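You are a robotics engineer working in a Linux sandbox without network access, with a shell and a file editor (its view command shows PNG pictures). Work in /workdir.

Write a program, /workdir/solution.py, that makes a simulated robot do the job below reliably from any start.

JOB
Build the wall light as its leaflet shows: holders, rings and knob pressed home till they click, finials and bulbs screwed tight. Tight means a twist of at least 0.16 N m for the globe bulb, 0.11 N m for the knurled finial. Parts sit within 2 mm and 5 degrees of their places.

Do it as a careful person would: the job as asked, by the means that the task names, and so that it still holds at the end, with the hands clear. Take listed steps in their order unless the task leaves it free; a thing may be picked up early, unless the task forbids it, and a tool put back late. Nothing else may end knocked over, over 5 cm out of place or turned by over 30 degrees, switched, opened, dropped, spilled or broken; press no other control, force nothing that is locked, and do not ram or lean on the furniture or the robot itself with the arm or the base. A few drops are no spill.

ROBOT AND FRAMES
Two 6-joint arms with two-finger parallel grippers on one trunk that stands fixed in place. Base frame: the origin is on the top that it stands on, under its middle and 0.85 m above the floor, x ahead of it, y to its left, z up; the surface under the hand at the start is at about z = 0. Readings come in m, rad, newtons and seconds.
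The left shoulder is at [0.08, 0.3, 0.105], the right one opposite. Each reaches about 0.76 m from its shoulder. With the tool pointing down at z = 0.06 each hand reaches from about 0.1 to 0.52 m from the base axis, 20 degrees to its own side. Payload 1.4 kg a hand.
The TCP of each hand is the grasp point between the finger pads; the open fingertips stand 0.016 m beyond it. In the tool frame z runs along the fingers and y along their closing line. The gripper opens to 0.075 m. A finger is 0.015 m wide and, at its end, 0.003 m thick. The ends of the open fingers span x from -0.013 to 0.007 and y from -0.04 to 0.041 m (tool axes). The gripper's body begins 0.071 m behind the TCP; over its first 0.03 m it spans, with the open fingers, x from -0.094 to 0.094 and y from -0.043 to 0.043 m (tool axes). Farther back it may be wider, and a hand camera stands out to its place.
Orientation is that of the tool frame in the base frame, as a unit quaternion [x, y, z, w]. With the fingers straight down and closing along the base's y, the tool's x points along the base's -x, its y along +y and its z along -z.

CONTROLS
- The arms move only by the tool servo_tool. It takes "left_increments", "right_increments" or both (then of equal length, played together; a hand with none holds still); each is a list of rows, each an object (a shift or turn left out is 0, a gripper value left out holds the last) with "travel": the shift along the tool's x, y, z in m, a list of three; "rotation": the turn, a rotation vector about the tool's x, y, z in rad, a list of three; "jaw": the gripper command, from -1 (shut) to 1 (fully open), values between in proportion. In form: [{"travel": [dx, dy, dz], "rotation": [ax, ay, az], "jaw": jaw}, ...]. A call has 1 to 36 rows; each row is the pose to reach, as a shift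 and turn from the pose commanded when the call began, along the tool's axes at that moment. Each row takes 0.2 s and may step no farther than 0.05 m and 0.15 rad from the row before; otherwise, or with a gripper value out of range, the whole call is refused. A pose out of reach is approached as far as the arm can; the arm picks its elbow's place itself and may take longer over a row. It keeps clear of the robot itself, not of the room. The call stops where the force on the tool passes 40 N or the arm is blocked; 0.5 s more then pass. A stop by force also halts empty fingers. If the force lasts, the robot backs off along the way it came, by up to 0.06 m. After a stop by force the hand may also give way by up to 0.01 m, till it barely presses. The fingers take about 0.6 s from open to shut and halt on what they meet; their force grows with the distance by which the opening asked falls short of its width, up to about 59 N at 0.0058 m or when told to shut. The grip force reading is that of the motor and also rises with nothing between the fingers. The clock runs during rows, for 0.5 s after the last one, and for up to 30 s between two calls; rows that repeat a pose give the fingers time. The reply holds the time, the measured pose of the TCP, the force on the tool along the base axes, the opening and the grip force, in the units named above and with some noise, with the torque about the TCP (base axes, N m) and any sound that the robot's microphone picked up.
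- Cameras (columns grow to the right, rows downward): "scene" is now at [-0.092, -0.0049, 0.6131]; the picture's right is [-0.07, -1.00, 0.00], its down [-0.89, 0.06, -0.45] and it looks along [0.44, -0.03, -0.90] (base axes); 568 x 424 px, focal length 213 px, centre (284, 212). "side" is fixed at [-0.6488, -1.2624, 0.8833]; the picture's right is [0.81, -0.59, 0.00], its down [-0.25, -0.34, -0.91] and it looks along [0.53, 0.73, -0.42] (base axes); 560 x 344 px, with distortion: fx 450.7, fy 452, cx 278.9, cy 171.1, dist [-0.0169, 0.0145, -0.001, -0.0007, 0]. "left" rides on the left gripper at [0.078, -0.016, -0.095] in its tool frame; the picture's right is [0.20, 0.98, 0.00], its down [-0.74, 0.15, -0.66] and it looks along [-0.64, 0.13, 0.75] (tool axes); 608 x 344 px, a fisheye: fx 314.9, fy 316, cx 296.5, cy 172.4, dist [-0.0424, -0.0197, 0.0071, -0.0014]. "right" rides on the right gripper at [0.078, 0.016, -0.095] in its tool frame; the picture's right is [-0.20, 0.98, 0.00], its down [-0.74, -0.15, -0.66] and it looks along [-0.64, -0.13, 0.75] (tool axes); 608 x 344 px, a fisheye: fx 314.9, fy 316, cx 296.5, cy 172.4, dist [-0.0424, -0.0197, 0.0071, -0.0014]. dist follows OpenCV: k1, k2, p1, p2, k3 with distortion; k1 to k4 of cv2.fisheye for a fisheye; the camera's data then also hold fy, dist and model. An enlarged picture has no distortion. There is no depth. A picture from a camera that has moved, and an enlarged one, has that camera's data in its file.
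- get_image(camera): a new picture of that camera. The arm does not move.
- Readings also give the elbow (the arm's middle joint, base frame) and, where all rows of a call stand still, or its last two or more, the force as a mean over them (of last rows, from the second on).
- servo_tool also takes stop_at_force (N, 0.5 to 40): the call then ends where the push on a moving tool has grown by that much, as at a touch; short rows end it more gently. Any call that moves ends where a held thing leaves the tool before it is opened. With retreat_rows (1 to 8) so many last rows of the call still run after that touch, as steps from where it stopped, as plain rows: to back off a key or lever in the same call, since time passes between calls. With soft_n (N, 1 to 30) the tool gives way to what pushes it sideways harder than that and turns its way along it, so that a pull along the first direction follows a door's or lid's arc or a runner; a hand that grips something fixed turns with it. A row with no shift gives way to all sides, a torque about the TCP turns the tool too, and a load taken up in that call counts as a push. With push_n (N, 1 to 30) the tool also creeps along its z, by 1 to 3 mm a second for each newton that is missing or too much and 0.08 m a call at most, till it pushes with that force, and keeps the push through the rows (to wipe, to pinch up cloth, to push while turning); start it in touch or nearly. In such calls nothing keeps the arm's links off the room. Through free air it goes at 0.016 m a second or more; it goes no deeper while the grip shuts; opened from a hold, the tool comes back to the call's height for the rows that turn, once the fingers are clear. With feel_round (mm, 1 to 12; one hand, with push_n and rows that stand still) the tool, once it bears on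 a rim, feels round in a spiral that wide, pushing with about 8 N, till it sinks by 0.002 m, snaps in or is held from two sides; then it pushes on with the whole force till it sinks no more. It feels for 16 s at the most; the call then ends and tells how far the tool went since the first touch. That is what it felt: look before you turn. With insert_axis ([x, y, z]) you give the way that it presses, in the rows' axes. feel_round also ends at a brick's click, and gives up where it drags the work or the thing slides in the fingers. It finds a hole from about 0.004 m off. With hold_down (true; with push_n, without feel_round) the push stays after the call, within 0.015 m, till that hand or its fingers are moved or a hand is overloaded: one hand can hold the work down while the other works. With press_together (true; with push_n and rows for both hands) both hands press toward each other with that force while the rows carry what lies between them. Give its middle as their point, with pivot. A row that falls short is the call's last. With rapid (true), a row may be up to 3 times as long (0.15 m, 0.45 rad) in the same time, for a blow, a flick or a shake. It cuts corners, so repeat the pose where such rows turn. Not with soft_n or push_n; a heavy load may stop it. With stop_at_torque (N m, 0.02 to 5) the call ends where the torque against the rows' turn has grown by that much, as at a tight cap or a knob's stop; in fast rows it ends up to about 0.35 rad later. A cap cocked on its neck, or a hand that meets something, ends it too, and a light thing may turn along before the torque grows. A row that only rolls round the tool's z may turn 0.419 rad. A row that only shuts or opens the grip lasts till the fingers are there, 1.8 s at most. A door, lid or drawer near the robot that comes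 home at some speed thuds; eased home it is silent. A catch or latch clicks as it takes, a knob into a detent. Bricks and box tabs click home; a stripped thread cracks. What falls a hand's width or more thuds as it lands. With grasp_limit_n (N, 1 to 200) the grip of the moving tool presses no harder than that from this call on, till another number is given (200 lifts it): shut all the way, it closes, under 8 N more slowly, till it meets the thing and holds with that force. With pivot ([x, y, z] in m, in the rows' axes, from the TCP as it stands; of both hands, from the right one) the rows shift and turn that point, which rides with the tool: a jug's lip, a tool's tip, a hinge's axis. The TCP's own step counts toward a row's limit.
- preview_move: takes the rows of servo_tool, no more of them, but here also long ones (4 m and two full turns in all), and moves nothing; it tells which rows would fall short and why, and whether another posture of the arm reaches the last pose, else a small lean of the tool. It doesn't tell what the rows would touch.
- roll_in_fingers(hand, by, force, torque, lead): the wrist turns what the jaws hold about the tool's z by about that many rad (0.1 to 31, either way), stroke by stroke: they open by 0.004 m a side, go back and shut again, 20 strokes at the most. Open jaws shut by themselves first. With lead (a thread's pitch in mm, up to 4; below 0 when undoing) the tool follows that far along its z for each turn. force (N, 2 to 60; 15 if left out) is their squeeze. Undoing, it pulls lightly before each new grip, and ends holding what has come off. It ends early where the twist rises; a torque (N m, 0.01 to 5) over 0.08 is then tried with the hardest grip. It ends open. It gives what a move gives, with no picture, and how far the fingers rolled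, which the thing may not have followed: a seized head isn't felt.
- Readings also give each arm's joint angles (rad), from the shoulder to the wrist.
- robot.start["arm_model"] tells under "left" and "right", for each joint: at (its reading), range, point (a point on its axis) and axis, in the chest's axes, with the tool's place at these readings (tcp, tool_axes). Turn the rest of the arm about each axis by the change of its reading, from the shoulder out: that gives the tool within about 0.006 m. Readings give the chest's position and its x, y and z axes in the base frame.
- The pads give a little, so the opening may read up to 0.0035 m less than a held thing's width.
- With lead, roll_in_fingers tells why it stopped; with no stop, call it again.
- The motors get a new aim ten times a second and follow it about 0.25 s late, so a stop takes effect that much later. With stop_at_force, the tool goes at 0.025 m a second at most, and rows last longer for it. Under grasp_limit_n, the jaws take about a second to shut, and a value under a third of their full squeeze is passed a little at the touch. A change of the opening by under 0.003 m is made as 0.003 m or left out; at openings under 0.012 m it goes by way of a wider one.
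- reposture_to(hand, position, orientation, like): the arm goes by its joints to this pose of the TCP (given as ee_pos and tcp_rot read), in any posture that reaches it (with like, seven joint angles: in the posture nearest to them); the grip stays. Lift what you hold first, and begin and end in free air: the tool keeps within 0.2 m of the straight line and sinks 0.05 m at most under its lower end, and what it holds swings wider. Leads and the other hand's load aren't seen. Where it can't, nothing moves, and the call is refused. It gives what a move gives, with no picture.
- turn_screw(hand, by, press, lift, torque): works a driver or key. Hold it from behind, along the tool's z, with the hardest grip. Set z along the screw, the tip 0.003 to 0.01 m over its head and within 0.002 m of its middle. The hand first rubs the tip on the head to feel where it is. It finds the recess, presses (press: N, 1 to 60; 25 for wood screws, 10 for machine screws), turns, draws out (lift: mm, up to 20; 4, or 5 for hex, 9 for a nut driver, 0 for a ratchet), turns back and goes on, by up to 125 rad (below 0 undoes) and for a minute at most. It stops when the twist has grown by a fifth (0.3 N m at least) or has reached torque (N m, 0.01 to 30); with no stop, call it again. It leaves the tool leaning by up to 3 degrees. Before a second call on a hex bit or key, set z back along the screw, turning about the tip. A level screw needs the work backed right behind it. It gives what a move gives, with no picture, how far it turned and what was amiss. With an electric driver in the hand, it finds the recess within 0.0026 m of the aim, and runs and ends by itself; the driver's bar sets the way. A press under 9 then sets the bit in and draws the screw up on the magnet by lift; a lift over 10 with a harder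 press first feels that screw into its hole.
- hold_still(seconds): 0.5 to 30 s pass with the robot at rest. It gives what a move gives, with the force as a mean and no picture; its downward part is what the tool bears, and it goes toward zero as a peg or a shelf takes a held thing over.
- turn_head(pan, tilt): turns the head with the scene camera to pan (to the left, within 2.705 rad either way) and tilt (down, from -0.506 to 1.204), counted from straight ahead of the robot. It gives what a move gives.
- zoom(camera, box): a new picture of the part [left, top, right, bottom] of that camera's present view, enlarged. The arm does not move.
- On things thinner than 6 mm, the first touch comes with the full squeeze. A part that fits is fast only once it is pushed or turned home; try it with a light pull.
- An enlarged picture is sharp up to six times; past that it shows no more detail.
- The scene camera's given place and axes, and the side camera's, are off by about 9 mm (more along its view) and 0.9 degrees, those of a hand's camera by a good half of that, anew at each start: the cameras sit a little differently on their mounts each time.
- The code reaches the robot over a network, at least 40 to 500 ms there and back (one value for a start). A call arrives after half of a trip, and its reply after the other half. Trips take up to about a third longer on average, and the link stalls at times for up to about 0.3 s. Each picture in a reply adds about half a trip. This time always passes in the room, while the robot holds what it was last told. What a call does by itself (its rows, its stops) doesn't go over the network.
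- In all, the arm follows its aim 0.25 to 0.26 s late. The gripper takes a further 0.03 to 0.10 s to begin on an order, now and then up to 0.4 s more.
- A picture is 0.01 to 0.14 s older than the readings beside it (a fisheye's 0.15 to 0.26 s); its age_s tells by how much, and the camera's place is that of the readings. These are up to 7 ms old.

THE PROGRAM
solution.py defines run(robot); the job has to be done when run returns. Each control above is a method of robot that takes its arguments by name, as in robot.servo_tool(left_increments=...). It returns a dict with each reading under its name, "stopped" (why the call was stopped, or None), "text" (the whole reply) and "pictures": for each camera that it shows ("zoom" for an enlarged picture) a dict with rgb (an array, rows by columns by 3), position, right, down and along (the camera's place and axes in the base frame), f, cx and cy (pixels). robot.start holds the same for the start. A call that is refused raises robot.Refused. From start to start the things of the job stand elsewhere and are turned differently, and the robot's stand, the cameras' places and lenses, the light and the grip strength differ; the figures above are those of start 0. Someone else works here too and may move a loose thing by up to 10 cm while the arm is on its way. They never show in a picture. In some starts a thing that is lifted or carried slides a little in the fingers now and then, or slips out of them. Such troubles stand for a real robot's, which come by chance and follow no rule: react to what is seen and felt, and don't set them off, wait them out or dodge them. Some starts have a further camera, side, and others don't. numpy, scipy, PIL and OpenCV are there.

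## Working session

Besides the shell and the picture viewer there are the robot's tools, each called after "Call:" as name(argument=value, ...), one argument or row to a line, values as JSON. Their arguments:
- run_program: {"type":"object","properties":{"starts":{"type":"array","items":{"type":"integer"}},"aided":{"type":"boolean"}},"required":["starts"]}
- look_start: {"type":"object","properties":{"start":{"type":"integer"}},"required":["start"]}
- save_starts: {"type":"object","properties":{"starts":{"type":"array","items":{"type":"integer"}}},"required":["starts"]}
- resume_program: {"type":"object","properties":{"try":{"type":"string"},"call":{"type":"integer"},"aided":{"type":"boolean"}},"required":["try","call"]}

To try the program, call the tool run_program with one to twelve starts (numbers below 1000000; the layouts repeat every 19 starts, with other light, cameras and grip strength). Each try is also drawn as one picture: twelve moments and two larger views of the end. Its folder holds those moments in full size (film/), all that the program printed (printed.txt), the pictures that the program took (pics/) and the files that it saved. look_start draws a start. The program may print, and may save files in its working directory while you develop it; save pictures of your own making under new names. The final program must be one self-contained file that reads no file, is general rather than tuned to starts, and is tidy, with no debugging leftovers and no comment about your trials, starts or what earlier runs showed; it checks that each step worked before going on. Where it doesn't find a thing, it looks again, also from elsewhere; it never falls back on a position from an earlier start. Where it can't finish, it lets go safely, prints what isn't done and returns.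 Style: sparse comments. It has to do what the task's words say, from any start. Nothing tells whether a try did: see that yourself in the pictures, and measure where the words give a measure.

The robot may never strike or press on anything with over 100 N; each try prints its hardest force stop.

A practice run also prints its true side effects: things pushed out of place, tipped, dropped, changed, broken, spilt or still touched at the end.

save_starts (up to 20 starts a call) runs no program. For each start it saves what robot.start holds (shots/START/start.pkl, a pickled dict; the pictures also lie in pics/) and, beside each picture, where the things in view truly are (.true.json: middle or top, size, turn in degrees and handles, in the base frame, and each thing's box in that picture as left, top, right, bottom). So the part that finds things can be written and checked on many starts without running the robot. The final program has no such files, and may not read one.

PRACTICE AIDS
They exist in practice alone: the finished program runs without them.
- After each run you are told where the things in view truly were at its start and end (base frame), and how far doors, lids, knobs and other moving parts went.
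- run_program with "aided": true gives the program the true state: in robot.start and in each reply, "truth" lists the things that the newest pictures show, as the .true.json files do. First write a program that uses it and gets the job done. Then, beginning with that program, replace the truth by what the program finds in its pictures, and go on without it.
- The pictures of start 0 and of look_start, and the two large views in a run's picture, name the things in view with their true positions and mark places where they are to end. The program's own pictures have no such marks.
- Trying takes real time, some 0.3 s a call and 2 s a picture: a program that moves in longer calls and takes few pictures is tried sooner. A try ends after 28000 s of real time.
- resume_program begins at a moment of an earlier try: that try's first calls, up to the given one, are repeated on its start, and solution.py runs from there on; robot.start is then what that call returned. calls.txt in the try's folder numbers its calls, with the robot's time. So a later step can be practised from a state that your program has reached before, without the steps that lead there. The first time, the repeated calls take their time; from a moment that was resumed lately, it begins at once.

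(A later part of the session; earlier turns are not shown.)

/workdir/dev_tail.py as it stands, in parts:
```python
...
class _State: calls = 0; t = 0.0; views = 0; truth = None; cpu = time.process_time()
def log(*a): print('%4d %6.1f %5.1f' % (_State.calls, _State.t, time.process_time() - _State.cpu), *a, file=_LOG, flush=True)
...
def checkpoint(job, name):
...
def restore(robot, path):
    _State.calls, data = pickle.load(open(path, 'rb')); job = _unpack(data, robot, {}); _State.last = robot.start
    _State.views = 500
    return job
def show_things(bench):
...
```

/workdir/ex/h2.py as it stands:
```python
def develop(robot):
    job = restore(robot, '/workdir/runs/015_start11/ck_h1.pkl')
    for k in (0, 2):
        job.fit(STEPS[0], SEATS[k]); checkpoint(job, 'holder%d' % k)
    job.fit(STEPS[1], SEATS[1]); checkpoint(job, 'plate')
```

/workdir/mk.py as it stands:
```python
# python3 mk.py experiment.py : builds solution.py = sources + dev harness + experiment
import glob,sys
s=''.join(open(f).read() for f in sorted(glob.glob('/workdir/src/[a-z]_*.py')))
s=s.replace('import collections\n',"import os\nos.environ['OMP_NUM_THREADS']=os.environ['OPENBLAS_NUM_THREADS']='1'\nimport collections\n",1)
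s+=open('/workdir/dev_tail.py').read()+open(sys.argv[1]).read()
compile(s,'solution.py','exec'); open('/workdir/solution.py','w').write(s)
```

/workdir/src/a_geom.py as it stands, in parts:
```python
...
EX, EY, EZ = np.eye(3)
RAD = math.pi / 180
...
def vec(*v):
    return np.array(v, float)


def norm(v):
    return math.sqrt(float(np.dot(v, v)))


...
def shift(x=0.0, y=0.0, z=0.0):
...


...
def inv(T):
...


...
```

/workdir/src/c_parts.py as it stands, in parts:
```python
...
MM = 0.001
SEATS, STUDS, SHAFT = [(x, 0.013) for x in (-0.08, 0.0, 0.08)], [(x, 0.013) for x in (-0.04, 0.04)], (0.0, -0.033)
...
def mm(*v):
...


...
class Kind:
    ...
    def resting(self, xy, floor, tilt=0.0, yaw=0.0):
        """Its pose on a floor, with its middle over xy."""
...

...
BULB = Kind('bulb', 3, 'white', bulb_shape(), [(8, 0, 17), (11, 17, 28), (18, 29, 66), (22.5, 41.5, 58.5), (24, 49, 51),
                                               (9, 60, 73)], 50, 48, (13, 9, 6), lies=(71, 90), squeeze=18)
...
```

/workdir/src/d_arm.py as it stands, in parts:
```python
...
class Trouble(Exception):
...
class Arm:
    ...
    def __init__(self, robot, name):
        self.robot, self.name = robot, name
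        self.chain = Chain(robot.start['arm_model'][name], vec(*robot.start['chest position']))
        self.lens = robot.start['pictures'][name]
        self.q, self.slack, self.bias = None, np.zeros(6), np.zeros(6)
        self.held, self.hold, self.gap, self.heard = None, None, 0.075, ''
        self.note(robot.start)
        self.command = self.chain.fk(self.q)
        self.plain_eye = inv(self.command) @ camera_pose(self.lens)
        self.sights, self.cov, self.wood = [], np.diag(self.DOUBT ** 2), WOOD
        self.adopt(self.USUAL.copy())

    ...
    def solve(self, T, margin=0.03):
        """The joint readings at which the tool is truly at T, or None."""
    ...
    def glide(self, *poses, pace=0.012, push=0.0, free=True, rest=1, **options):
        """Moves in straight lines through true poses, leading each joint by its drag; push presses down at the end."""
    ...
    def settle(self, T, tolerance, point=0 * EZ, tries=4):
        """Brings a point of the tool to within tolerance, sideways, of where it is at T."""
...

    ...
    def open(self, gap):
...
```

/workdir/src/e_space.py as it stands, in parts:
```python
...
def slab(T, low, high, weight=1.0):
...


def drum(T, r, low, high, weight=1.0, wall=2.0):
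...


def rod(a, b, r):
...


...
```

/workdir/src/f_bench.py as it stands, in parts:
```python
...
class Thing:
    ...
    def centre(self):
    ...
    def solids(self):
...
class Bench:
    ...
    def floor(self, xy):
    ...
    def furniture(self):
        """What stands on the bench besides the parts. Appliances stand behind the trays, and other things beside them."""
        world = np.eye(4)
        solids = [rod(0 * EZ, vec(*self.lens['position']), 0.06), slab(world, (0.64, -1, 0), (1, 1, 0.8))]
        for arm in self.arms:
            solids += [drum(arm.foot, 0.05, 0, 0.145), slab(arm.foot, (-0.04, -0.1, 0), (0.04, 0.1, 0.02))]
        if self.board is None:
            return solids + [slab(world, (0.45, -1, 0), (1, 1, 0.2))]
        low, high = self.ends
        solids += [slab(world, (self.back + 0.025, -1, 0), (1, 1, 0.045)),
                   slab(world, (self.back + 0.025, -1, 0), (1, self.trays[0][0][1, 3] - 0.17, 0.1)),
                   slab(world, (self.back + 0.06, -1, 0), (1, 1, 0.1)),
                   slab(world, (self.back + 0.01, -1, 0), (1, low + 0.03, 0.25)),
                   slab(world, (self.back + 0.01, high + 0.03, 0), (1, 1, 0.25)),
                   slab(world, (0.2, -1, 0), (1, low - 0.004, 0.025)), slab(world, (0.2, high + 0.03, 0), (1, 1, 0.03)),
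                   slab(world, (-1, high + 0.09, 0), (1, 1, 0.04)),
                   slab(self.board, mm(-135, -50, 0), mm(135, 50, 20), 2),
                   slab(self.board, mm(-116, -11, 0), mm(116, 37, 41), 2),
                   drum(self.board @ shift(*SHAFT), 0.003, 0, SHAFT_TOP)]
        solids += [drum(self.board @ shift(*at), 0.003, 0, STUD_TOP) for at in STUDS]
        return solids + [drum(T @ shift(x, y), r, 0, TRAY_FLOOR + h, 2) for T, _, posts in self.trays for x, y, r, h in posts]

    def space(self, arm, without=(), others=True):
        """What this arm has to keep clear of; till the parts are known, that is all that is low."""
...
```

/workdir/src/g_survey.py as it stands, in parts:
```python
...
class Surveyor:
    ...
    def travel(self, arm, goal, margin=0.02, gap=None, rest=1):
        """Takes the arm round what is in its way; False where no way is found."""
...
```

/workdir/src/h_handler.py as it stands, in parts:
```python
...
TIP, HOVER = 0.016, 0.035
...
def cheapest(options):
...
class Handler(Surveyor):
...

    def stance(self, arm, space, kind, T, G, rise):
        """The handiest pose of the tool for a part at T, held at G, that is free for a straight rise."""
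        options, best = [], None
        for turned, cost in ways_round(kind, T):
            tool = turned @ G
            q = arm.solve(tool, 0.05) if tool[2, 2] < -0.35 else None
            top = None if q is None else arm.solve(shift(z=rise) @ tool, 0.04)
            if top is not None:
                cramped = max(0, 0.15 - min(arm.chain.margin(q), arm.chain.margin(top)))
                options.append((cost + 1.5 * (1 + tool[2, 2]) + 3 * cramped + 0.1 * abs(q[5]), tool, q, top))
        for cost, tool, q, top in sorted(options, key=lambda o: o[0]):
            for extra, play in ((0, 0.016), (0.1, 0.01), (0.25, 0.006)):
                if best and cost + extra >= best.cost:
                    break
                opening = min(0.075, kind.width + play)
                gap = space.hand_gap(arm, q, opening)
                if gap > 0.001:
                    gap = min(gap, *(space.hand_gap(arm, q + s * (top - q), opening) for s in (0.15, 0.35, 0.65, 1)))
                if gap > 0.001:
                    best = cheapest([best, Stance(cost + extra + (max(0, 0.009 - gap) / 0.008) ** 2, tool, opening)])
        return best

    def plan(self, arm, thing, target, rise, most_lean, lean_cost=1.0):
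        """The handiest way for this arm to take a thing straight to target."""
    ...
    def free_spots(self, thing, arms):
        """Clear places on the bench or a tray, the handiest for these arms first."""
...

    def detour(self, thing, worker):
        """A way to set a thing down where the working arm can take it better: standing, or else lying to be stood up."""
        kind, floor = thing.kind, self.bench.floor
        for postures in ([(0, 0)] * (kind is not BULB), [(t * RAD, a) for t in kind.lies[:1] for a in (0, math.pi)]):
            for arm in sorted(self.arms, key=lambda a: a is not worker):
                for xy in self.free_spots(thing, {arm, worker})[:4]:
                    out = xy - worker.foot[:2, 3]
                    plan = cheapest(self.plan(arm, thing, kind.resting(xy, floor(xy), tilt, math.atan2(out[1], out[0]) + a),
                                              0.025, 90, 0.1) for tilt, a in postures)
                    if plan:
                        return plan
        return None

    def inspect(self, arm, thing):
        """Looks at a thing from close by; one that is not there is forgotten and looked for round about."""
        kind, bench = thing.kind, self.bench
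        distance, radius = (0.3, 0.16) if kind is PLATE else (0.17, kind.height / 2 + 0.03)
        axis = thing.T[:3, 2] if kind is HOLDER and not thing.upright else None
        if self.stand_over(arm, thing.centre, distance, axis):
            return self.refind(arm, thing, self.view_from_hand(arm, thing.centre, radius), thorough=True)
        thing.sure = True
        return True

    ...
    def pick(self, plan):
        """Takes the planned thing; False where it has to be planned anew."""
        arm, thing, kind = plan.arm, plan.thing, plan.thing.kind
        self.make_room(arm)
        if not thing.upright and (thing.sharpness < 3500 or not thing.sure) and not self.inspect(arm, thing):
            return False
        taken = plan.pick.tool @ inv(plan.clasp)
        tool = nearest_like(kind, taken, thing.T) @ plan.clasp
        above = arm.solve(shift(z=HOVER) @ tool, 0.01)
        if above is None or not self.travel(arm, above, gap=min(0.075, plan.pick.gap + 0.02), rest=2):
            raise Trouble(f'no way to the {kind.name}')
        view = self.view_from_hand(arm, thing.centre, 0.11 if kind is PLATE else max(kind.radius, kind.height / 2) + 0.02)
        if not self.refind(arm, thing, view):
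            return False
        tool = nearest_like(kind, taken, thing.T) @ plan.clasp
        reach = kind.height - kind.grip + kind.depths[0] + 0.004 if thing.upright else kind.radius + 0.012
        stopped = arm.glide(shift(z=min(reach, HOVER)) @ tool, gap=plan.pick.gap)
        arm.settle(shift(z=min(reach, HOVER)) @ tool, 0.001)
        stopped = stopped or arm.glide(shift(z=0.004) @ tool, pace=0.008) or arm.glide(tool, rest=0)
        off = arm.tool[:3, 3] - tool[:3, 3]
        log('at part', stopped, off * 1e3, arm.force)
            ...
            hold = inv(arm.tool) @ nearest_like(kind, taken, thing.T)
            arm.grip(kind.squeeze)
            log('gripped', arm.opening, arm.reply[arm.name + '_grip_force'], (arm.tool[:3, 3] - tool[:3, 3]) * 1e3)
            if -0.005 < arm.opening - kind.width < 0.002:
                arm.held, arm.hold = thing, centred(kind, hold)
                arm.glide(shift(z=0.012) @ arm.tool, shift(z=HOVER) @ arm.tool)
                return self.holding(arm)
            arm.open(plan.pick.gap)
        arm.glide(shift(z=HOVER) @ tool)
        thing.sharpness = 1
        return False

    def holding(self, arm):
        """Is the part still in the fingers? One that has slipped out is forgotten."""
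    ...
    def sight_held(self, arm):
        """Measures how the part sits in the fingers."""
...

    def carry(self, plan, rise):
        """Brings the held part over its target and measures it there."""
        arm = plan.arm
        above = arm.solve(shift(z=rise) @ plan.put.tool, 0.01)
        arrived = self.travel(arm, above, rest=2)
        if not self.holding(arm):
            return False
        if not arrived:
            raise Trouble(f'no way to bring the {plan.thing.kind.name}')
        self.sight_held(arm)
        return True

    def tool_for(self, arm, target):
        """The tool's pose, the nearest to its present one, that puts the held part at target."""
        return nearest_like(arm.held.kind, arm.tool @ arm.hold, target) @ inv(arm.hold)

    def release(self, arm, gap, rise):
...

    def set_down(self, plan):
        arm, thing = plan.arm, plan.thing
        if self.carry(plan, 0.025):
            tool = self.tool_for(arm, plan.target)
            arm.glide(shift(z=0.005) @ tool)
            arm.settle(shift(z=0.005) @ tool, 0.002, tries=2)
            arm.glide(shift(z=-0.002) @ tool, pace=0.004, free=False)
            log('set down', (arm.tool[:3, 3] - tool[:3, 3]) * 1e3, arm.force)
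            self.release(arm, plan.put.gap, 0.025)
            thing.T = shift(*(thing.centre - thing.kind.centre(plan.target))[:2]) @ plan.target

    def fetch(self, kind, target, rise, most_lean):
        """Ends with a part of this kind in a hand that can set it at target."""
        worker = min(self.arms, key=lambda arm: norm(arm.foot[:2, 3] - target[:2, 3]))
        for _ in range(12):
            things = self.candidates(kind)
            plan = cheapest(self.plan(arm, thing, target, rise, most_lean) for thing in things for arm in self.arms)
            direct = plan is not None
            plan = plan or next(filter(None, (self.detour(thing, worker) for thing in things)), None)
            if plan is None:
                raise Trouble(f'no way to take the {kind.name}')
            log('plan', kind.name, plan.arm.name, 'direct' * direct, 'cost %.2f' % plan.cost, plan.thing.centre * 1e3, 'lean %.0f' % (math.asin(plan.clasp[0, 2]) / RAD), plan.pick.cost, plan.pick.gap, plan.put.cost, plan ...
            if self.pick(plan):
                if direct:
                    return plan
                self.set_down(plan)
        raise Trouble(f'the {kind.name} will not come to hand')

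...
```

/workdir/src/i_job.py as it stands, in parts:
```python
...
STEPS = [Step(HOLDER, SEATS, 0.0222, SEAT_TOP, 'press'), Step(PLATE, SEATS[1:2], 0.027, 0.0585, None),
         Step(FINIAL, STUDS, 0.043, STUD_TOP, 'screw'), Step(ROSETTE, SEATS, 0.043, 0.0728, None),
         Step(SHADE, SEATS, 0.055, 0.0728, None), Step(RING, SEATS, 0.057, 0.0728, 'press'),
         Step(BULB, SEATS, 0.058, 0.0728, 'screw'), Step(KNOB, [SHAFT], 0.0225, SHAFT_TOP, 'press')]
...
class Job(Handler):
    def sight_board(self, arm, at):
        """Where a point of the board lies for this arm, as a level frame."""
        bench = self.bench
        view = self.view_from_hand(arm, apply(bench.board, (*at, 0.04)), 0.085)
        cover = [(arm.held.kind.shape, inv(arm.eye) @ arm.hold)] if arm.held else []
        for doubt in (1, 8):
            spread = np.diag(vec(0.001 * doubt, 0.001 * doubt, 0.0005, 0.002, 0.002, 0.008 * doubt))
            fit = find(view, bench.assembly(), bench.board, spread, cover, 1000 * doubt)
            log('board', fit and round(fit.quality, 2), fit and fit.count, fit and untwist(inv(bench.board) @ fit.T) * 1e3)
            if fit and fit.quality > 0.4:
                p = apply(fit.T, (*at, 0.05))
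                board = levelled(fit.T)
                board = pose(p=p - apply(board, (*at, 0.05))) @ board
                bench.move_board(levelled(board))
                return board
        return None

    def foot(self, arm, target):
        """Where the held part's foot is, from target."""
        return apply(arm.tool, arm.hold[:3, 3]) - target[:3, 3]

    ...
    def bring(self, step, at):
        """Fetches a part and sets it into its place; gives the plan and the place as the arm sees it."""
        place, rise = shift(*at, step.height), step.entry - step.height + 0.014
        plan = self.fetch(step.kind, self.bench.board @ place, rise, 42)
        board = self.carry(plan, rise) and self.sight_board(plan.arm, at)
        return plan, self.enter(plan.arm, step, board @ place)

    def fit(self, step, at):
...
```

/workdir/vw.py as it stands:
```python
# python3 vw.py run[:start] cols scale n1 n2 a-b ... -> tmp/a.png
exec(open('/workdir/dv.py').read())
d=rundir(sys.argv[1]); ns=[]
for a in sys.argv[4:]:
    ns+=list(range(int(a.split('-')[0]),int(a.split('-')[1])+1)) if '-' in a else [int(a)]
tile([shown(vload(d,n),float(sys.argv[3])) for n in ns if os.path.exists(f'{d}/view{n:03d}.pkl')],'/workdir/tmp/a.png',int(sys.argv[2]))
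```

```bash
cd /workdir && python3 - <<'EOF'
s=open('src/f_bench.py').read()
s=s.replace('''            solids += [drum(arm.foot, 0.05, 0, 0.145), slab(arm.foot, (-0.04, -0.1, 0), (0.04, 0.1, 0.02))]
''','''            solids.append(drum(arm.foot, 0.067, 0, 0.135, 2))
            solids += [slab(arm.foot, mm(-38, -y, 0), mm(38, y, z), 2) for y, z in ((127, 20), (106, 45), (85, 70), (64, 95))]
''').replace("rod(0 * EZ, vec(*self.lens['position']), 0.06)","rod(0 * EZ, vec(*self.lens['position']), 0.05), drum(world, 0.06, 0, 0.04),\n                 ").replace("                 , slab(world, (0.64","                  slab(world, (0.64")
open('src/f_bench.py','w').write(s)

s=open('src/h_handler.py').read()
s=s.replace('''    def stance(self, arm, space, kind, T, G, rise):
''','''    def stance(self, arm, space, kind, T, G, rise, least=0.001):
''').replace("            if top is not None:\n                cramped","            if top is not None and all(abs(top - refused).max() > 0.15 for refused in arm.refused):\n                cramped")
s=s.replace("if gap > 0.001:","if gap > least:")
a=s.index('    def detour('); b=s.index('    def inspect(')
s=s[:a]+'''    def rests(self, thing, arm, worker, lying):
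        """Poses in which arm may set a thing down for worker."""
        kind = thing.kind
        for xy in self.free_spots(thing, {arm, worker})[:5]:
            out = xy - worker.foot[:2, 3]
            for tilt, yaw in [(t * RAD, a) for t in kind.lies[:1] for a in (0, math.pi)] if lying else [(0, 0)] * (kind is not BULB):
                yield kind.resting(xy, self.bench.floor(xy), tilt, math.atan2(out[1], out[0]) + yaw)

    def detour(self, thing, worker):
        """A way to set a thing down where worker can take it better: standing, or else lying to be stood up."""
        for lying, arm in itertools.product((False, True), sorted(self.arms, key=lambda a: a is not worker)):
            plans = [self.plan(arm, thing, T, 0.025, 90, 0.1) for T in self.rests(thing, arm, worker, lying)]
            if any(plans):
                return cheapest(p._replace(cost=p.cost + 0.05 * k) for k, p in enumerate(plans) if p)
        return None

'''+s[b:]
s=s.replace('''        if above is None or not self.travel(arm, above, gap=min(0.075, plan.pick.gap + 0.02), rest=2):
            raise Trouble(f'no way to the {kind.name}')
''','''        if above is None or not self.travel(arm, above, gap=min(0.075, plan.pick.gap + 0.02), rest=2):
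            arm.refused.append(arm.solve(shift(z=HOVER) @ plan.pick.tool))
            return False
''').replace('''        arm.glide(shift(z=HOVER) @ tool)
        thing.sharpness = 1
''','''        elif stopped:
            arm.refused.append(above)
        arm.glide(shift(z=HOVER) @ tool)
        thing.sharpness = 1
''')
a=s.index('    def carry('); b=s.index('    def tool_for(')
s=s[:a]+'''    def carry(self, arm, target, rise):
        """Brings the held part over target and measures it there; gives the stance, or None."""
        for _ in range(4):
            hold = arm.hold
            stance = self.stance(arm, self.bench.space(arm, [arm.held]), arm.held.kind, target, inv(hold), rise, -0.003)
            if stance is None:
                break
            above = arm.solve(shift(z=rise) @ stance.tool)
            arrived = self.travel(arm, above, rest=2)
            if not self.holding(arm):
                break
            if not arrived:
                arm.refused.append(above)
            elif not self.sight_held(arm) or norm(arm.hold[:3, 3] - hold[:3, 3]) < 0.003:
                return stance
        return None

'''+s[b:]
a=s.index('    def set_down('); b=s.index('    def fetch(')
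s=s[:a]+'''    def set_down(self, arm, targets):
        """Sets the held part down in the first of these poses that the arm can reach."""
        thing = arm.held
        for target in targets:
            stance = self.carry(arm, target, 0.025)
            if stance:
                tool = self.tool_for(arm, target)
                arm.glide(shift(z=0.005) @ tool)
                arm.settle(shift(z=0.005) @ tool, 0.002, tries=2)
                arm.glide(shift(z=-0.002) @ tool, pace=0.004, free=False)
                log('set down', (arm.tool[:3, 3] - tool[:3, 3]) * 1e3, arm.force)
                self.release(arm, stance.gap, 0.025)
                thing.T = shift(*(thing.centre - thing.kind.centre(target))[:2]) @ target
            if not self.holding(arm):
                return
        raise Trouble(f'there is no place to put the {thing.kind.name} down')

    def put_aside(self, arm, worker):
        self.set_down(arm, itertools.chain(*(self.rests(arm.held, arm, worker, lying) for lying in (False, True)), [arm.held.T]))

'''+s[b:]
s=s.replace("                self.set_down(plan)\n","                self.set_down(plan.arm, [plan.target, plan.thing.T])\n")
open('src/h_handler.py','w').write(s)
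s=open('src/d_arm.py').read()
s=s.replace("self.held, self.hold, self.gap, self.heard = None, None, 0.075, ''","self.held, self.hold, self.gap, self.heard, self.refused = None, None, 0.075, '', []")
open('src/d_arm.py','w').write(s)
s=open('src/i_job.py').read()
s=s.replace("board = self.carry(plan, rise) and self.sight_board(plan.arm, at)\n        return plan,","stance = self.carry(plan.arm, self.bench.board @ place, rise)\n        board = self.sight_board(plan.arm, at)\n        return plan._replace(put=stance),")
open('src/i_job.py','w').write(s)
s=open('dev_tail.py').read()
s=s.replace("    _State.views = 500\n","    _State.views = 500; job.__class__ = Job\n    for a in job.arms: a.refused = getattr(a, 'refused', [])\n")
open('dev_tail.py','w').write(s)
EOF
python3 mk.py ex/h2.py; grep -n "rod(0 \* EZ" -A2 src/f_bench.py
```

```text
179:        solids = [rod(0 * EZ, vec(*self.lens['position']), 0.05), drum(world, 0.06, 0, 0.04),
180-                  slab(world, (0.64, -1, 0), (1, 1, 0.8))]
181-        for arm in self.arms:
```

Call:
resume_program(
  try="015_start11",
  call=171,
)

```text
start 11: the program ran to its end; ended at 433 s after 89 calls; force stops 0; side effects: vlight cover is still touched; picture: runs/018_start11/film.png
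truly, at the start (base frame, m): light backboard middle [0.283, 0.189, 0.027], turned 37.0 degrees; rosette middle [0.305, 0.405, 0.011], turned -90.0 degrees; amber shade middle [0.238, -0.024, 0.012], turned -90.0 degrees; rosette middle [0.305, 0.483, 0.011], turned -90.0 degrees; amber shade middle [0.243, -0.125, 0.012], turned -5.0 degrees; rosette middle [0.305, 0.561, 0.011], turned -90.0 degrees; amber shade middle [0.238, -0.2, 0.012], turned -90.0 degrees; cover plate middle [0.408, 0.49, 0.013], turned -90.0 degrees; lamp holder middle [0.106, 0.531, 0.013], turned -166.0 degrees; shade ring middle [0.318, -0.024, 0.013], turned -90.0 degrees; globe bulb middle [0.377, -0.002, 0.028], turned -86.0 degrees; lamp holder middle [0.077, 0.599, 0.013], turned -41.0 degrees; shade ring middle [0.311, -0.118, 0.013], turned 96.0 degrees; globe bulb middle [0.396, -0.108, 0.042], turned -90.0 degrees; lamp holder middle [0.235, 0.518, 0.031], turned -90.0 degrees; shade ring middle [0.318, -0.184, 0.013], turned -90.0 degrees
truly, at the end (base frame, m): light backboard middle [0.283, 0.189, 0.027], turned 37.0 degrees; rosette middle [0.305, 0.405, 0.011], turned -90.0 degrees; amber shade middle [0.238, -0.024, 0.012], turned -90.0 degrees; rosette middle [0.305, 0.483, 0.011], turned -90.0 degrees; amber shade middle [0.243, -0.125, 0.012], turned -5.0 degrees; rosette middle [0.305, 0.561, 0.011], turned -90.0 degrees; amber shade middle [0.238, -0.2, 0.012], turned -90.0 degrees; cover plate middle [0.275, 0.201, 0.079], turned -142.0 degrees; lamp holder middle [0.212, 0.15, 0.048], turned 113.0 degrees; shade ring middle [0.318, -0.024, 0.013], turned -90.0 degrees; globe bulb middle [0.377, -0.002, 0.028], turned -86.0 degrees; lamp holder middle [0.339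, 0.248, 0.048], turned 173.0 degrees; shade ring middle [0.311, -0.118, 0.013], turned 96.0 degrees; globe bulb middle [0.396, -0.108, 0.042], turned -90.0 degrees; lamp holder middle [0.275, 0.199, 0.048], turned -158.0 degrees; shade ring middle [0.318, -0.184, 0.013], turned -90.0 degrees
^^^^^^
  File "solution.py", line 1960, in develop
    job.fit(STEPS[1], SEATS[1]); checkpoint(job, 'plate')
    ~~~~~~~^^^^^^^^^^^^^^^^^^^^
  File "solution.py", line 1869, in fit
    plan, target = self.bring(step, at)
                   ~~~~~~~~~~^^^^^^^^^^
  File "solution.py", line 1866, in bring
    return plan._replace(put=stance), self.enter(plan.arm, step, board @ place)
                                                                 ~~~~~~^~~~~~~
ValueError: matmul: Input operand 0 does not have enough dimensions (has 0, gufunc core with signature (n?,k),(k,m?)->(n?,m?) requires 1)
```

```bash
cd /workdir && cat runs/018_start11/log.txt | cut -c1-220
```

```text
 171    0.0   0.9 plan holder left  cost 1.21 [ 93.82 538.43  15.54] lean 60 0.2820571640980326 0.041 0.8276352849757987 0.041 [140.  551.6   0. ]
 173  301.1   1.2 refind holder [np.float64(0.98), np.float64(0.98)] [-0.82  0.51 -1.77] [ 0.97  0.25 -0.02] True
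 175  304.0   1.4 refind holder [np.float64(0.9)] [-0.2  -0.12  1.38] [ 0.97  0.25 -0.02] False
 180  309.2   1.4 at part None [ 0.04 -0.08  1.11] [ 0.5 -0.1  1.6]
 181  310.8   1.4 gripped 0.024 28.7 [-0.21 -0.14 -1.24]
 184  316.6   1.5 held holder 0.69 54 [-0.61  0.02 -1.27 -3.18 29.84  5.54]
 187  320.8   1.5 set down [-0.29  1.53  2.23] [-2.9 -3.4  7.9]
 189  323.5   1.6 plan holder left direct cost 0.02 [139.7  553.25  25.3 ] lean 0 0.0091668319074732 0.041 0.010951417999118477 0.041 [198.42 158.43  22.2 ]
 191  327.3   1.8 refind holder [np.float64(0.91)] [1.47 0.07 0.28] [ 0. -0.  1.] True
 195  332.1   1.8 at part None [-1.07 -0.7   0.28] [-0.7 -0.3  0.7]
 198  335.4   1.8 gripped 0.024 27.6 [ 0.54  0.18 -0.21]
 201  341.4   2.1 held holder 0.63 61 [ -0.24  -0.09  -0.38  -3.28 -12.58   0.01]
 202  341.4   2.4 board 0.88 608 [ 0.9  -0.59 -0.34 -1.17  0.98 -0.89]
 204  345.7   2.4 probe [ 0.07 -0.33 12.76] [ 0.32 -0.35  7.  ] 9.799999999999999 [ 0.5 -0.4  7.2]
 206  347.8   2.4 press 6 [-0.24 -0.51  5.9 ] [ 0.9 -0.1 11.1] 0.0238
 207  349.6   2.4 press 12 [-0.03 -0.48  4.33] [ 0.3  0.3 16. ] 0.0238
 208  351.5   2.4    * servo_tool None ['heard: snap']
 208  351.5   2.4 press 18 [ 0.13 -0.49  0.57] [-0.9 -0.1 19.8] 0.0238
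 209  353.1   2.4 DONE holder (-0.08, 0.013)
 211  355.6   2.4 == checkpoint holder0 call 211
 211  355.6   3.1 plan holder left  cost 1.70 [ 65.42 606.14  14.93] lean 60 0.6626564953553777 0.041 0.7787999465399378 0.041 [100.  591.6   0. ]
 213  360.7   3.5 refind holder [np.float64(0.91), np.float64(0.91)] [-1.44  1.24 -0.64] [-0.76  0.65 -0.03] True
 215  366.7   3.6 refind holder [np.float64(0.95)] [ 1.17 -0.62  0.73] [-0.76  0.65 -0.02] False
 218  370.3   3.6 at part None [0.01 0.57 0.77] [ 0.2 -1.8  1.8]
 219  371.9   3.6 gripped 0.0242 28.4 [0.05 0.18 0.03]
 222  378.0   3.8 held holder 0.67 55 [-1.09  0.02 -0.02  3.51 10.68 -6.16]
 225  382.3   3.8 set down [-0.49  4.03  2.59] [-0.3  0.3  2.7]
 227  385.0   3.8 plan holder left direct cost 0.01 [ 99.51 595.99  25.3 ] lean 0 0.0024453263097112816 0.041 0.006786936913365888 0.041 [326.82 255.5   22.2 ]
 229  388.0   4.1 refind holder [np.float64(0.89)] [0.78 0.78 0.13] [ 0. -0.  1.] True
 232  391.9   4.1 at part None [ 0.05 -0.19 -0.26] [-2.8 -1.9  0.5]
 233  393.7   4.1 gripped 0.024 29.3 [ 0.17 -0.6  -1.46]
 236  399.4   4.2 held holder 0.73 69 [-0.47  0.   -1.34 -0.73 -4.35 -0.  ]
 237  399.4   4.5 board 0.87 448 [-0.31  0.45 -0.72  2.15  4.13  0.39]
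 240  404.7   4.6 probe [-0.35  0.34 12.29] [-0.13 -0.42  6.18] 9.799999999999999 [3.4 0.  8.2]
 242  407.0   4.6 press 6 [ 0.15 -0.02  4.75] [ 2.9 -1.1 11.1] 0.024
 243  408.9   4.6 press 12 [-0.17 -0.2   3.49] [ 3.4 -0.1 16.3] 0.024
 244  411.1   4.6    * servo_tool None ['heard: snap']
 244  411.1   4.6 press 18 [ 0.13  0.14 -0.25] [-0.5  0.8 17.1] 0.024
 245  412.9   4.6 DONE holder (0.08, 0.013)
 247  415.4   4.6 == checkpoint holder2 call 247
 247  415.4   4.8 plan plate left direct cost 0.65 [393.38 496.82  15.74] lean 0 0.10176021264536982 0.07200000000000001 0.39588914193014013 0.07200000000000001 [262.85 207.27  27.  ]
 249  419.6   4.9 refind plate [np.float64(0.87)] [ 2.81  0.58 -3.74] [-0.    0.01  1.  ] True
 253  424.8   5.0 at part None [-1.32 -1.24 -1.02] [-1.9 -1.2  1.5]
 256  427.9   5.0 gripped 0.0559 35.4 [-0.52 -0.75 -0.96]
 259  433.0   5.2 held plate 0.85 290 [ 0.63  0.    0.24 -0.84 -5.39 -0.45]
 260  433.0   5.4 board 0.18 78 [-0.41 -0.14 -0.1   0.33 -0.46 -0.2 ]
 260  433.0   5.8 board 0.18 78 [-0.43 -0.13 -0.08  0.33 -0.44 -0.18]
 260  433.0   5.8 Traceback (most recent call last):
  File "solution.py", line 1951, in run
    develop(robot)
    ~~~~~~~^^^^^^^
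  File "solution.py", line 1960, in develop
    job.fit(STEPS[1], SEATS[1]); checkpoint(job, 'plate')
    ~~~~~~~^^^^^^^^^^^^^^^^^^^^
  File "solution.py", line 1869, in fit
    plan, target = self.bring(step, at)
                   ~~~~~~~~~~^^^^^^^^^^
  File "solution.py", line 1866, in bring
    return plan._replace(put=stance), self.enter(plan.arm, step, board @ place)
                                                                 ~~~~~~^~~~~~~
ValueError: matmul: Input operand 0 does not have enough dimensions (has 0, gufunc core with signature (n?,k),(k,m?)->(n?,m?) requires 1)

 260  433.0   5.8 end
```

```bash
cd /workdir && ls runs/018_start11/view* | tail -1; python3 vw.py 18 4 0.62 500-514
```

```text
runs/018_start11/view514.pkl
```

View /workdir/tmp/a.png

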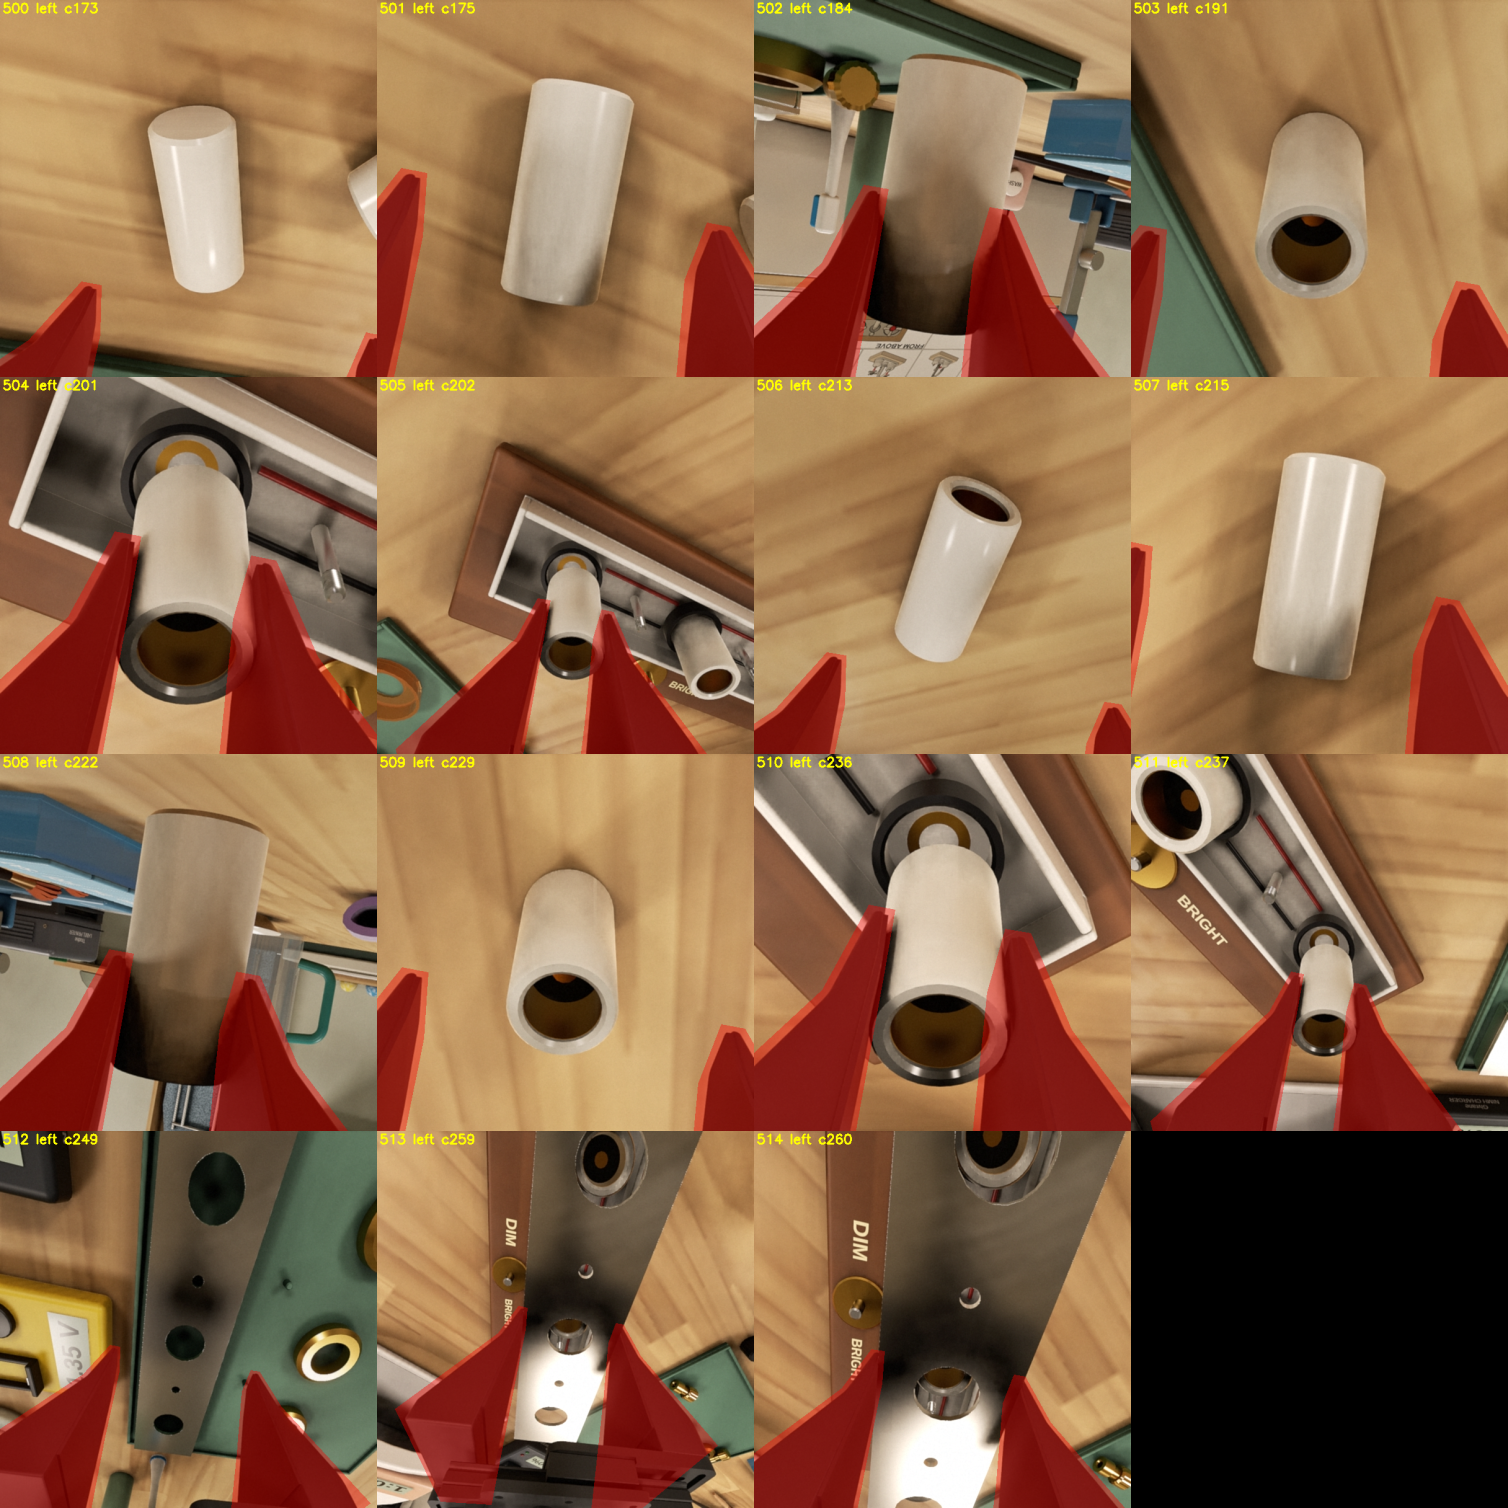

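```bash
cd /workdir && python3 - <<'EOF'
s=open('src/i_job.py').read()
s=s.replace('''    def sight_board(self, arm, at):
''','''    def sight_board(self, arm, at, least=0.4):
''').replace("for doubt in (1, 8):","for doubt in (1, 8) if least > 0.3 else (1,):").replace("fit.quality > 0.4:","fit.quality > least:")
s=s.replace('''    def foot(self''','''    def aim(self, arm, at):
        """Sights the board; where the held part hides it, first from one side."""
        board, home, tool = self.sight_board(arm, at), arm.q, arm.tool
        for side in (0.07, -0.07) * (board is None):
            q = arm.solve(shift(z=0.015) @ tool @ shift(y=side))
            if q is not None and self.travel(arm, q, rest=2):
                board = self.sight_board(arm, at)
            if board is not None:
                self.travel(arm, home, rest=2)
                closer = self.sight_board(arm, at, 0.1)
                return board if closer is None else closer
        return board

    def foot(self''').replace("        board = self.sight_board(plan.arm, at)\n","        board = self.aim(plan.arm, at)\n")
open('src/i_job.py','w').write(s)
EOF
cat > ex/h3.py <<'EOF'
def develop(robot):
    job = restore(robot, '/workdir/runs/018_start11/ck_holder2.pkl')
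    job.fit(STEPS[1], SEATS[1]); checkpoint(job, 'plate')
    step = STEPS[2]; at = STUDS[0]
    place, rise = shift(*at, step.height), step.entry - step.height + 0.014
    plan = job.fetch(step.kind, job.bench.board @ place, rise, 42); arm = plan.arm
    job.carry(arm, job.bench.board @ place, rise)
    target = job.aim(arm, at) @ place
    at = lambda z: job.tool_for(arm, shift(z=z) @ target)
    arm.glide(at(0.013)); arm.settle(at(0.013), 0.0004, arm.hold[:3, 3])
    job.target = target
    checkpoint(job, 'over')
    for z in (11, 9, 7, 5, 3, 1, -1):
        arm.glide(at(z * MM), free=False, rest=1); log(z, job.foot(arm, target) * 1e3, arm.force)
    checkpoint(job, 'on')
EOF
python3 mk.py ex/h3.py
```

```text
(no output)
```

Call:
resume_program(
  try="018_start11",
  call=247,
)

```text
start 11: the program ran to its end; ended at 517 s after 76 calls; force stops 0; side effects: vlight finial is still touched; picture: runs/019_start11/film.png
truly, at the start (base frame, m): light backboard middle [0.283, 0.189, 0.027], turned 37.0 degrees; rosette middle [0.305, 0.405, 0.011], turned -90.0 degrees; amber shade middle [0.238, -0.024, 0.012], turned -90.0 degrees; rosette middle [0.305, 0.483, 0.011], turned -90.0 degrees; amber shade middle [0.243, -0.125, 0.012], turned -5.0 degrees; rosette middle [0.305, 0.561, 0.011], turned -90.0 degrees; amber shade middle [0.238, -0.2, 0.012], turned -90.0 degrees; cover plate middle [0.408, 0.49, 0.013], turned -90.0 degrees; lamp holder middle [0.106, 0.531, 0.013], turned -166.0 degrees; shade ring middle [0.318, -0.024, 0.013], turned -90.0 degrees; globe bulb middle [0.377, -0.002, 0.028], turned -86.0 degrees; lamp holder middle [0.077, 0.599, 0.013], turned -41.0 degrees; shade ring middle [0.311, -0.118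, 0.013], turned 96.0 degrees; globe bulb middle [0.396, -0.108, 0.042], turned -90.0 degrees; lamp holder middle [0.235, 0.518, 0.031], turned -90.0 degrees; shade ring middle [0.318, -0.184, 0.013], turned -90.0 degrees
truly, at the end (base frame, m): light backboard middle [0.283, 0.189, 0.027], turned 37.0 degrees; rosette middle [0.305, 0.405, 0.011], turned -90.0 degrees; amber shade middle [0.238, -0.024, 0.012], turned -90.0 degrees; rosette middle [0.305, 0.483, 0.011], turned -90.0 degrees; amber shade middle [0.243, -0.125, 0.012], turned -5.0 degrees; rosette middle [0.305, 0.561, 0.011], turned -90.0 degrees; amber shade middle [0.238, -0.2, 0.012], turned -90.0 degrees; cover plate middle [0.275, 0.199, 0.036], turned -143.0 degrees; lamp holder middle [0.212, 0.15, 0.048], turned 113.0 degrees; shade ring middle [0.318, -0.024, 0.013], turned -90.0 degrees; globe bulb middle [0.377, -0.002, 0.028], turned -86.0 degrees; lamp holder middle [0.339, 0.248, 0.048], turned 173.0 degrees; shade ring middle [0.311, -0.118, 0.013], turned 96.0 degrees; globe bulb middle [0.396, -0.108, 0.042], turned -90.0 degrees; lamp holder middle [0.275, 0.199, 0.048], turned -158.0 degrees; shade ring middle [0.318, -0.184, 0.013], turned -90.0 degrees
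```

```bash
cd /workdir && cat runs/019_start11/log.txt | cut -c1-220
```

```text
 247    0.0   0.3 plan plate left direct cost 0.65 [393.38 496.82  15.74] lean 0 0.10176021264536982 0.07200000000000001 0.39588914193014013 0.07200000000000001 [262.85 207.27  27.  ]
 249  419.6   0.4 refind plate [np.float64(0.85)] [ 2.64  0.64 -3.73] [-0.  0.  1.] True
 253  424.8   0.5 at part None [-0.6   0.09 -0.09] [2.4 1.  1.1]
 254  426.4   0.5 gripped 0.0559 34.9 [-0.71 -0.18 -1.58]
 257  431.9   0.7 held plate 0.83 285 [-0.43  0.   -1.69 -1.85 -6.94 -0.71]
 258  431.9   0.9 board 0.18 79 [-0.33 -0.18 -0.22  0.36  0.09 -0.01]
 258  431.9   1.3 board 0.18 79 [-0.34 -0.17 -0.19  0.37  0.05  0.  ]
 260  434.8   1.6 board 0.84 661 [-0.14 -0.27  0.4   0.64  1.18  0.56]
 262  437.1   1.8 board 0.19 79 [-0.72  0.25 -0.15  0.39 -0.36 -1.13]
 266  442.7   1.8 probe [ 0.08  0.04 33.96] [ 0.29 -0.13 25.04] 31.5 [-0.6  0.   1.1]
 267  444.4   1.8 lower [-0.11 -0.37  4.09] [ 0.8 -0.9  0.2]
 268  446.2   1.8 lower [ 0.55 -0.32  2.03] [-0.2 -1.   4.8]
 269  447.2   1.8 FAILED plate (0.0, 0.013)
 271  450.1   1.8 == checkpoint plate call 271
 271  450.1   2.2 plan finial left direct cost 2.56 [244.94 406.64  13.57] lean 42 1.055486072717776 0.027700000000000002 0.4741618941051828 0.0337 [230.4  182.52  43.  ]
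 273  453.4   2.6 refind finial [np.float64(0.74), np.float64(0.76)] [-1.11 -2.66  0.98] [-0.3   0.95  0.1 ] True
 275  457.0   2.9 refind finial [np.float64(0.64)] [1.09 1.91 1.03] [-0.3   0.95  0.1 ] True
 279  461.8   2.9 at part None [ 0.19 -0.25  5.55] [0.2 0.1 5.3]
 280  463.6   3.2 plan finial left direct cost 2.51 [244.92 405.9   15.59] lean 42 1.0050329973292258 0.027700000000000002 0.4741618941051828 0.0337 [230.4  182.52  43.  ]
 282  466.1   3.6 refind finial [np.float64(0.82), np.float64(0.71)] [-0.31 -0.85 -1.05] [-0.3   0.95  0.11] True
 284  468.7   3.9 refind finial [np.float64(0.69)] [0.18 0.6  0.93] [-0.29  0.95  0.1 ] True
 287  472.6   3.9 at part None [-0.62 -0.23  5.16] [ 1.1 -0.1  5.2]
 288  474.4   4.2 plan finial left direct cost 2.54 [244.79 405.65  15.47] lean 42 1.035938730129369 0.027700000000000002 0.4741618941051828 0.0337 [230.4  182.52  43.  ]
 290  476.9   4.7 refind finial [np.float64(0.83), np.float64(0.72)] [-0.61 -0.98 -0.51] [-0.3   0.95  0.11] True
 292  479.4   4.9 refind finial [np.float64(0.69)] [0.57 0.8  0.17] [-0.29  0.95  0.1 ] True
 296  484.6   5.0 at part None [0.16 0.17 5.57] [ 1.1 -0.7  7.1]
 297  486.4   5.3 plan finial left direct cost 2.61 [244.76 405.47  15.13] lean 42 1.1003316677733685 0.027700000000000002 0.4741618941051828 0.0337 [230.4  182.52  43.  ]
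 299  488.9   5.7 refind finial [np.float64(0.7), np.float64(0.69)] [-0.04 -0.71 -0.41] [-0.29  0.95  0.11] True
 301  491.5   5.9 refind finial [np.float64(0.66)] [0.14 0.63 1.05] [-0.3   0.95  0.11] True
 305  496.3   6.0 at part None [ 0.14 -0.29  3.95] [-1.1 -0.2  4.4]
 308  499.4   6.0 gripped 0.0167 28.4 [-1.95 -1.13  3.46]
 311  506.7   6.3 held finial 0.39 57 [ 0.17 -1.39 -0.06  7.14 -4.55 -6.44]
 311  506.7   6.7 held finial 0.41 61 [ 0.18 -1.39 -0.07  7.35 -4.64 -6.64]
 312  506.7   6.9 board 0.73 447 [ 0.44 -0.91  1.64 -1.64 -3.03 -0.17]
 316  510.7   6.9 == checkpoint over call 316
 317  511.7   6.9 11 [ 1.09 -0.8  11.15] [-0.6 -1.   1.5]
 318  512.7   6.9 9 [ 0.75 -0.59 10.13] [ 0.5 -2.6  2. ]
 319  513.6   6.9 7 [ 0.86 -0.35 10.06] [ 0.2 -1.5  2.7]
 320  514.6   6.9 5 [ 3.4  -1.34  9.9 ] [0.2 2.2 4.7]
 321  515.5   6.9 3 [ 4.86 -1.93  9.81] [-1.2  0.7  5.5]
 322  516.5   6.9 1 [ 7.43 -2.2   9.07] [-0.4  0.3  4.5]
 323  517.5   6.9 -1 [ 8.38 -1.91  8.94] [ 1.9 -0.2  6.1]
 323  517.5   6.9 == checkpoint on call 323
 323  517.5   6.9 end
```

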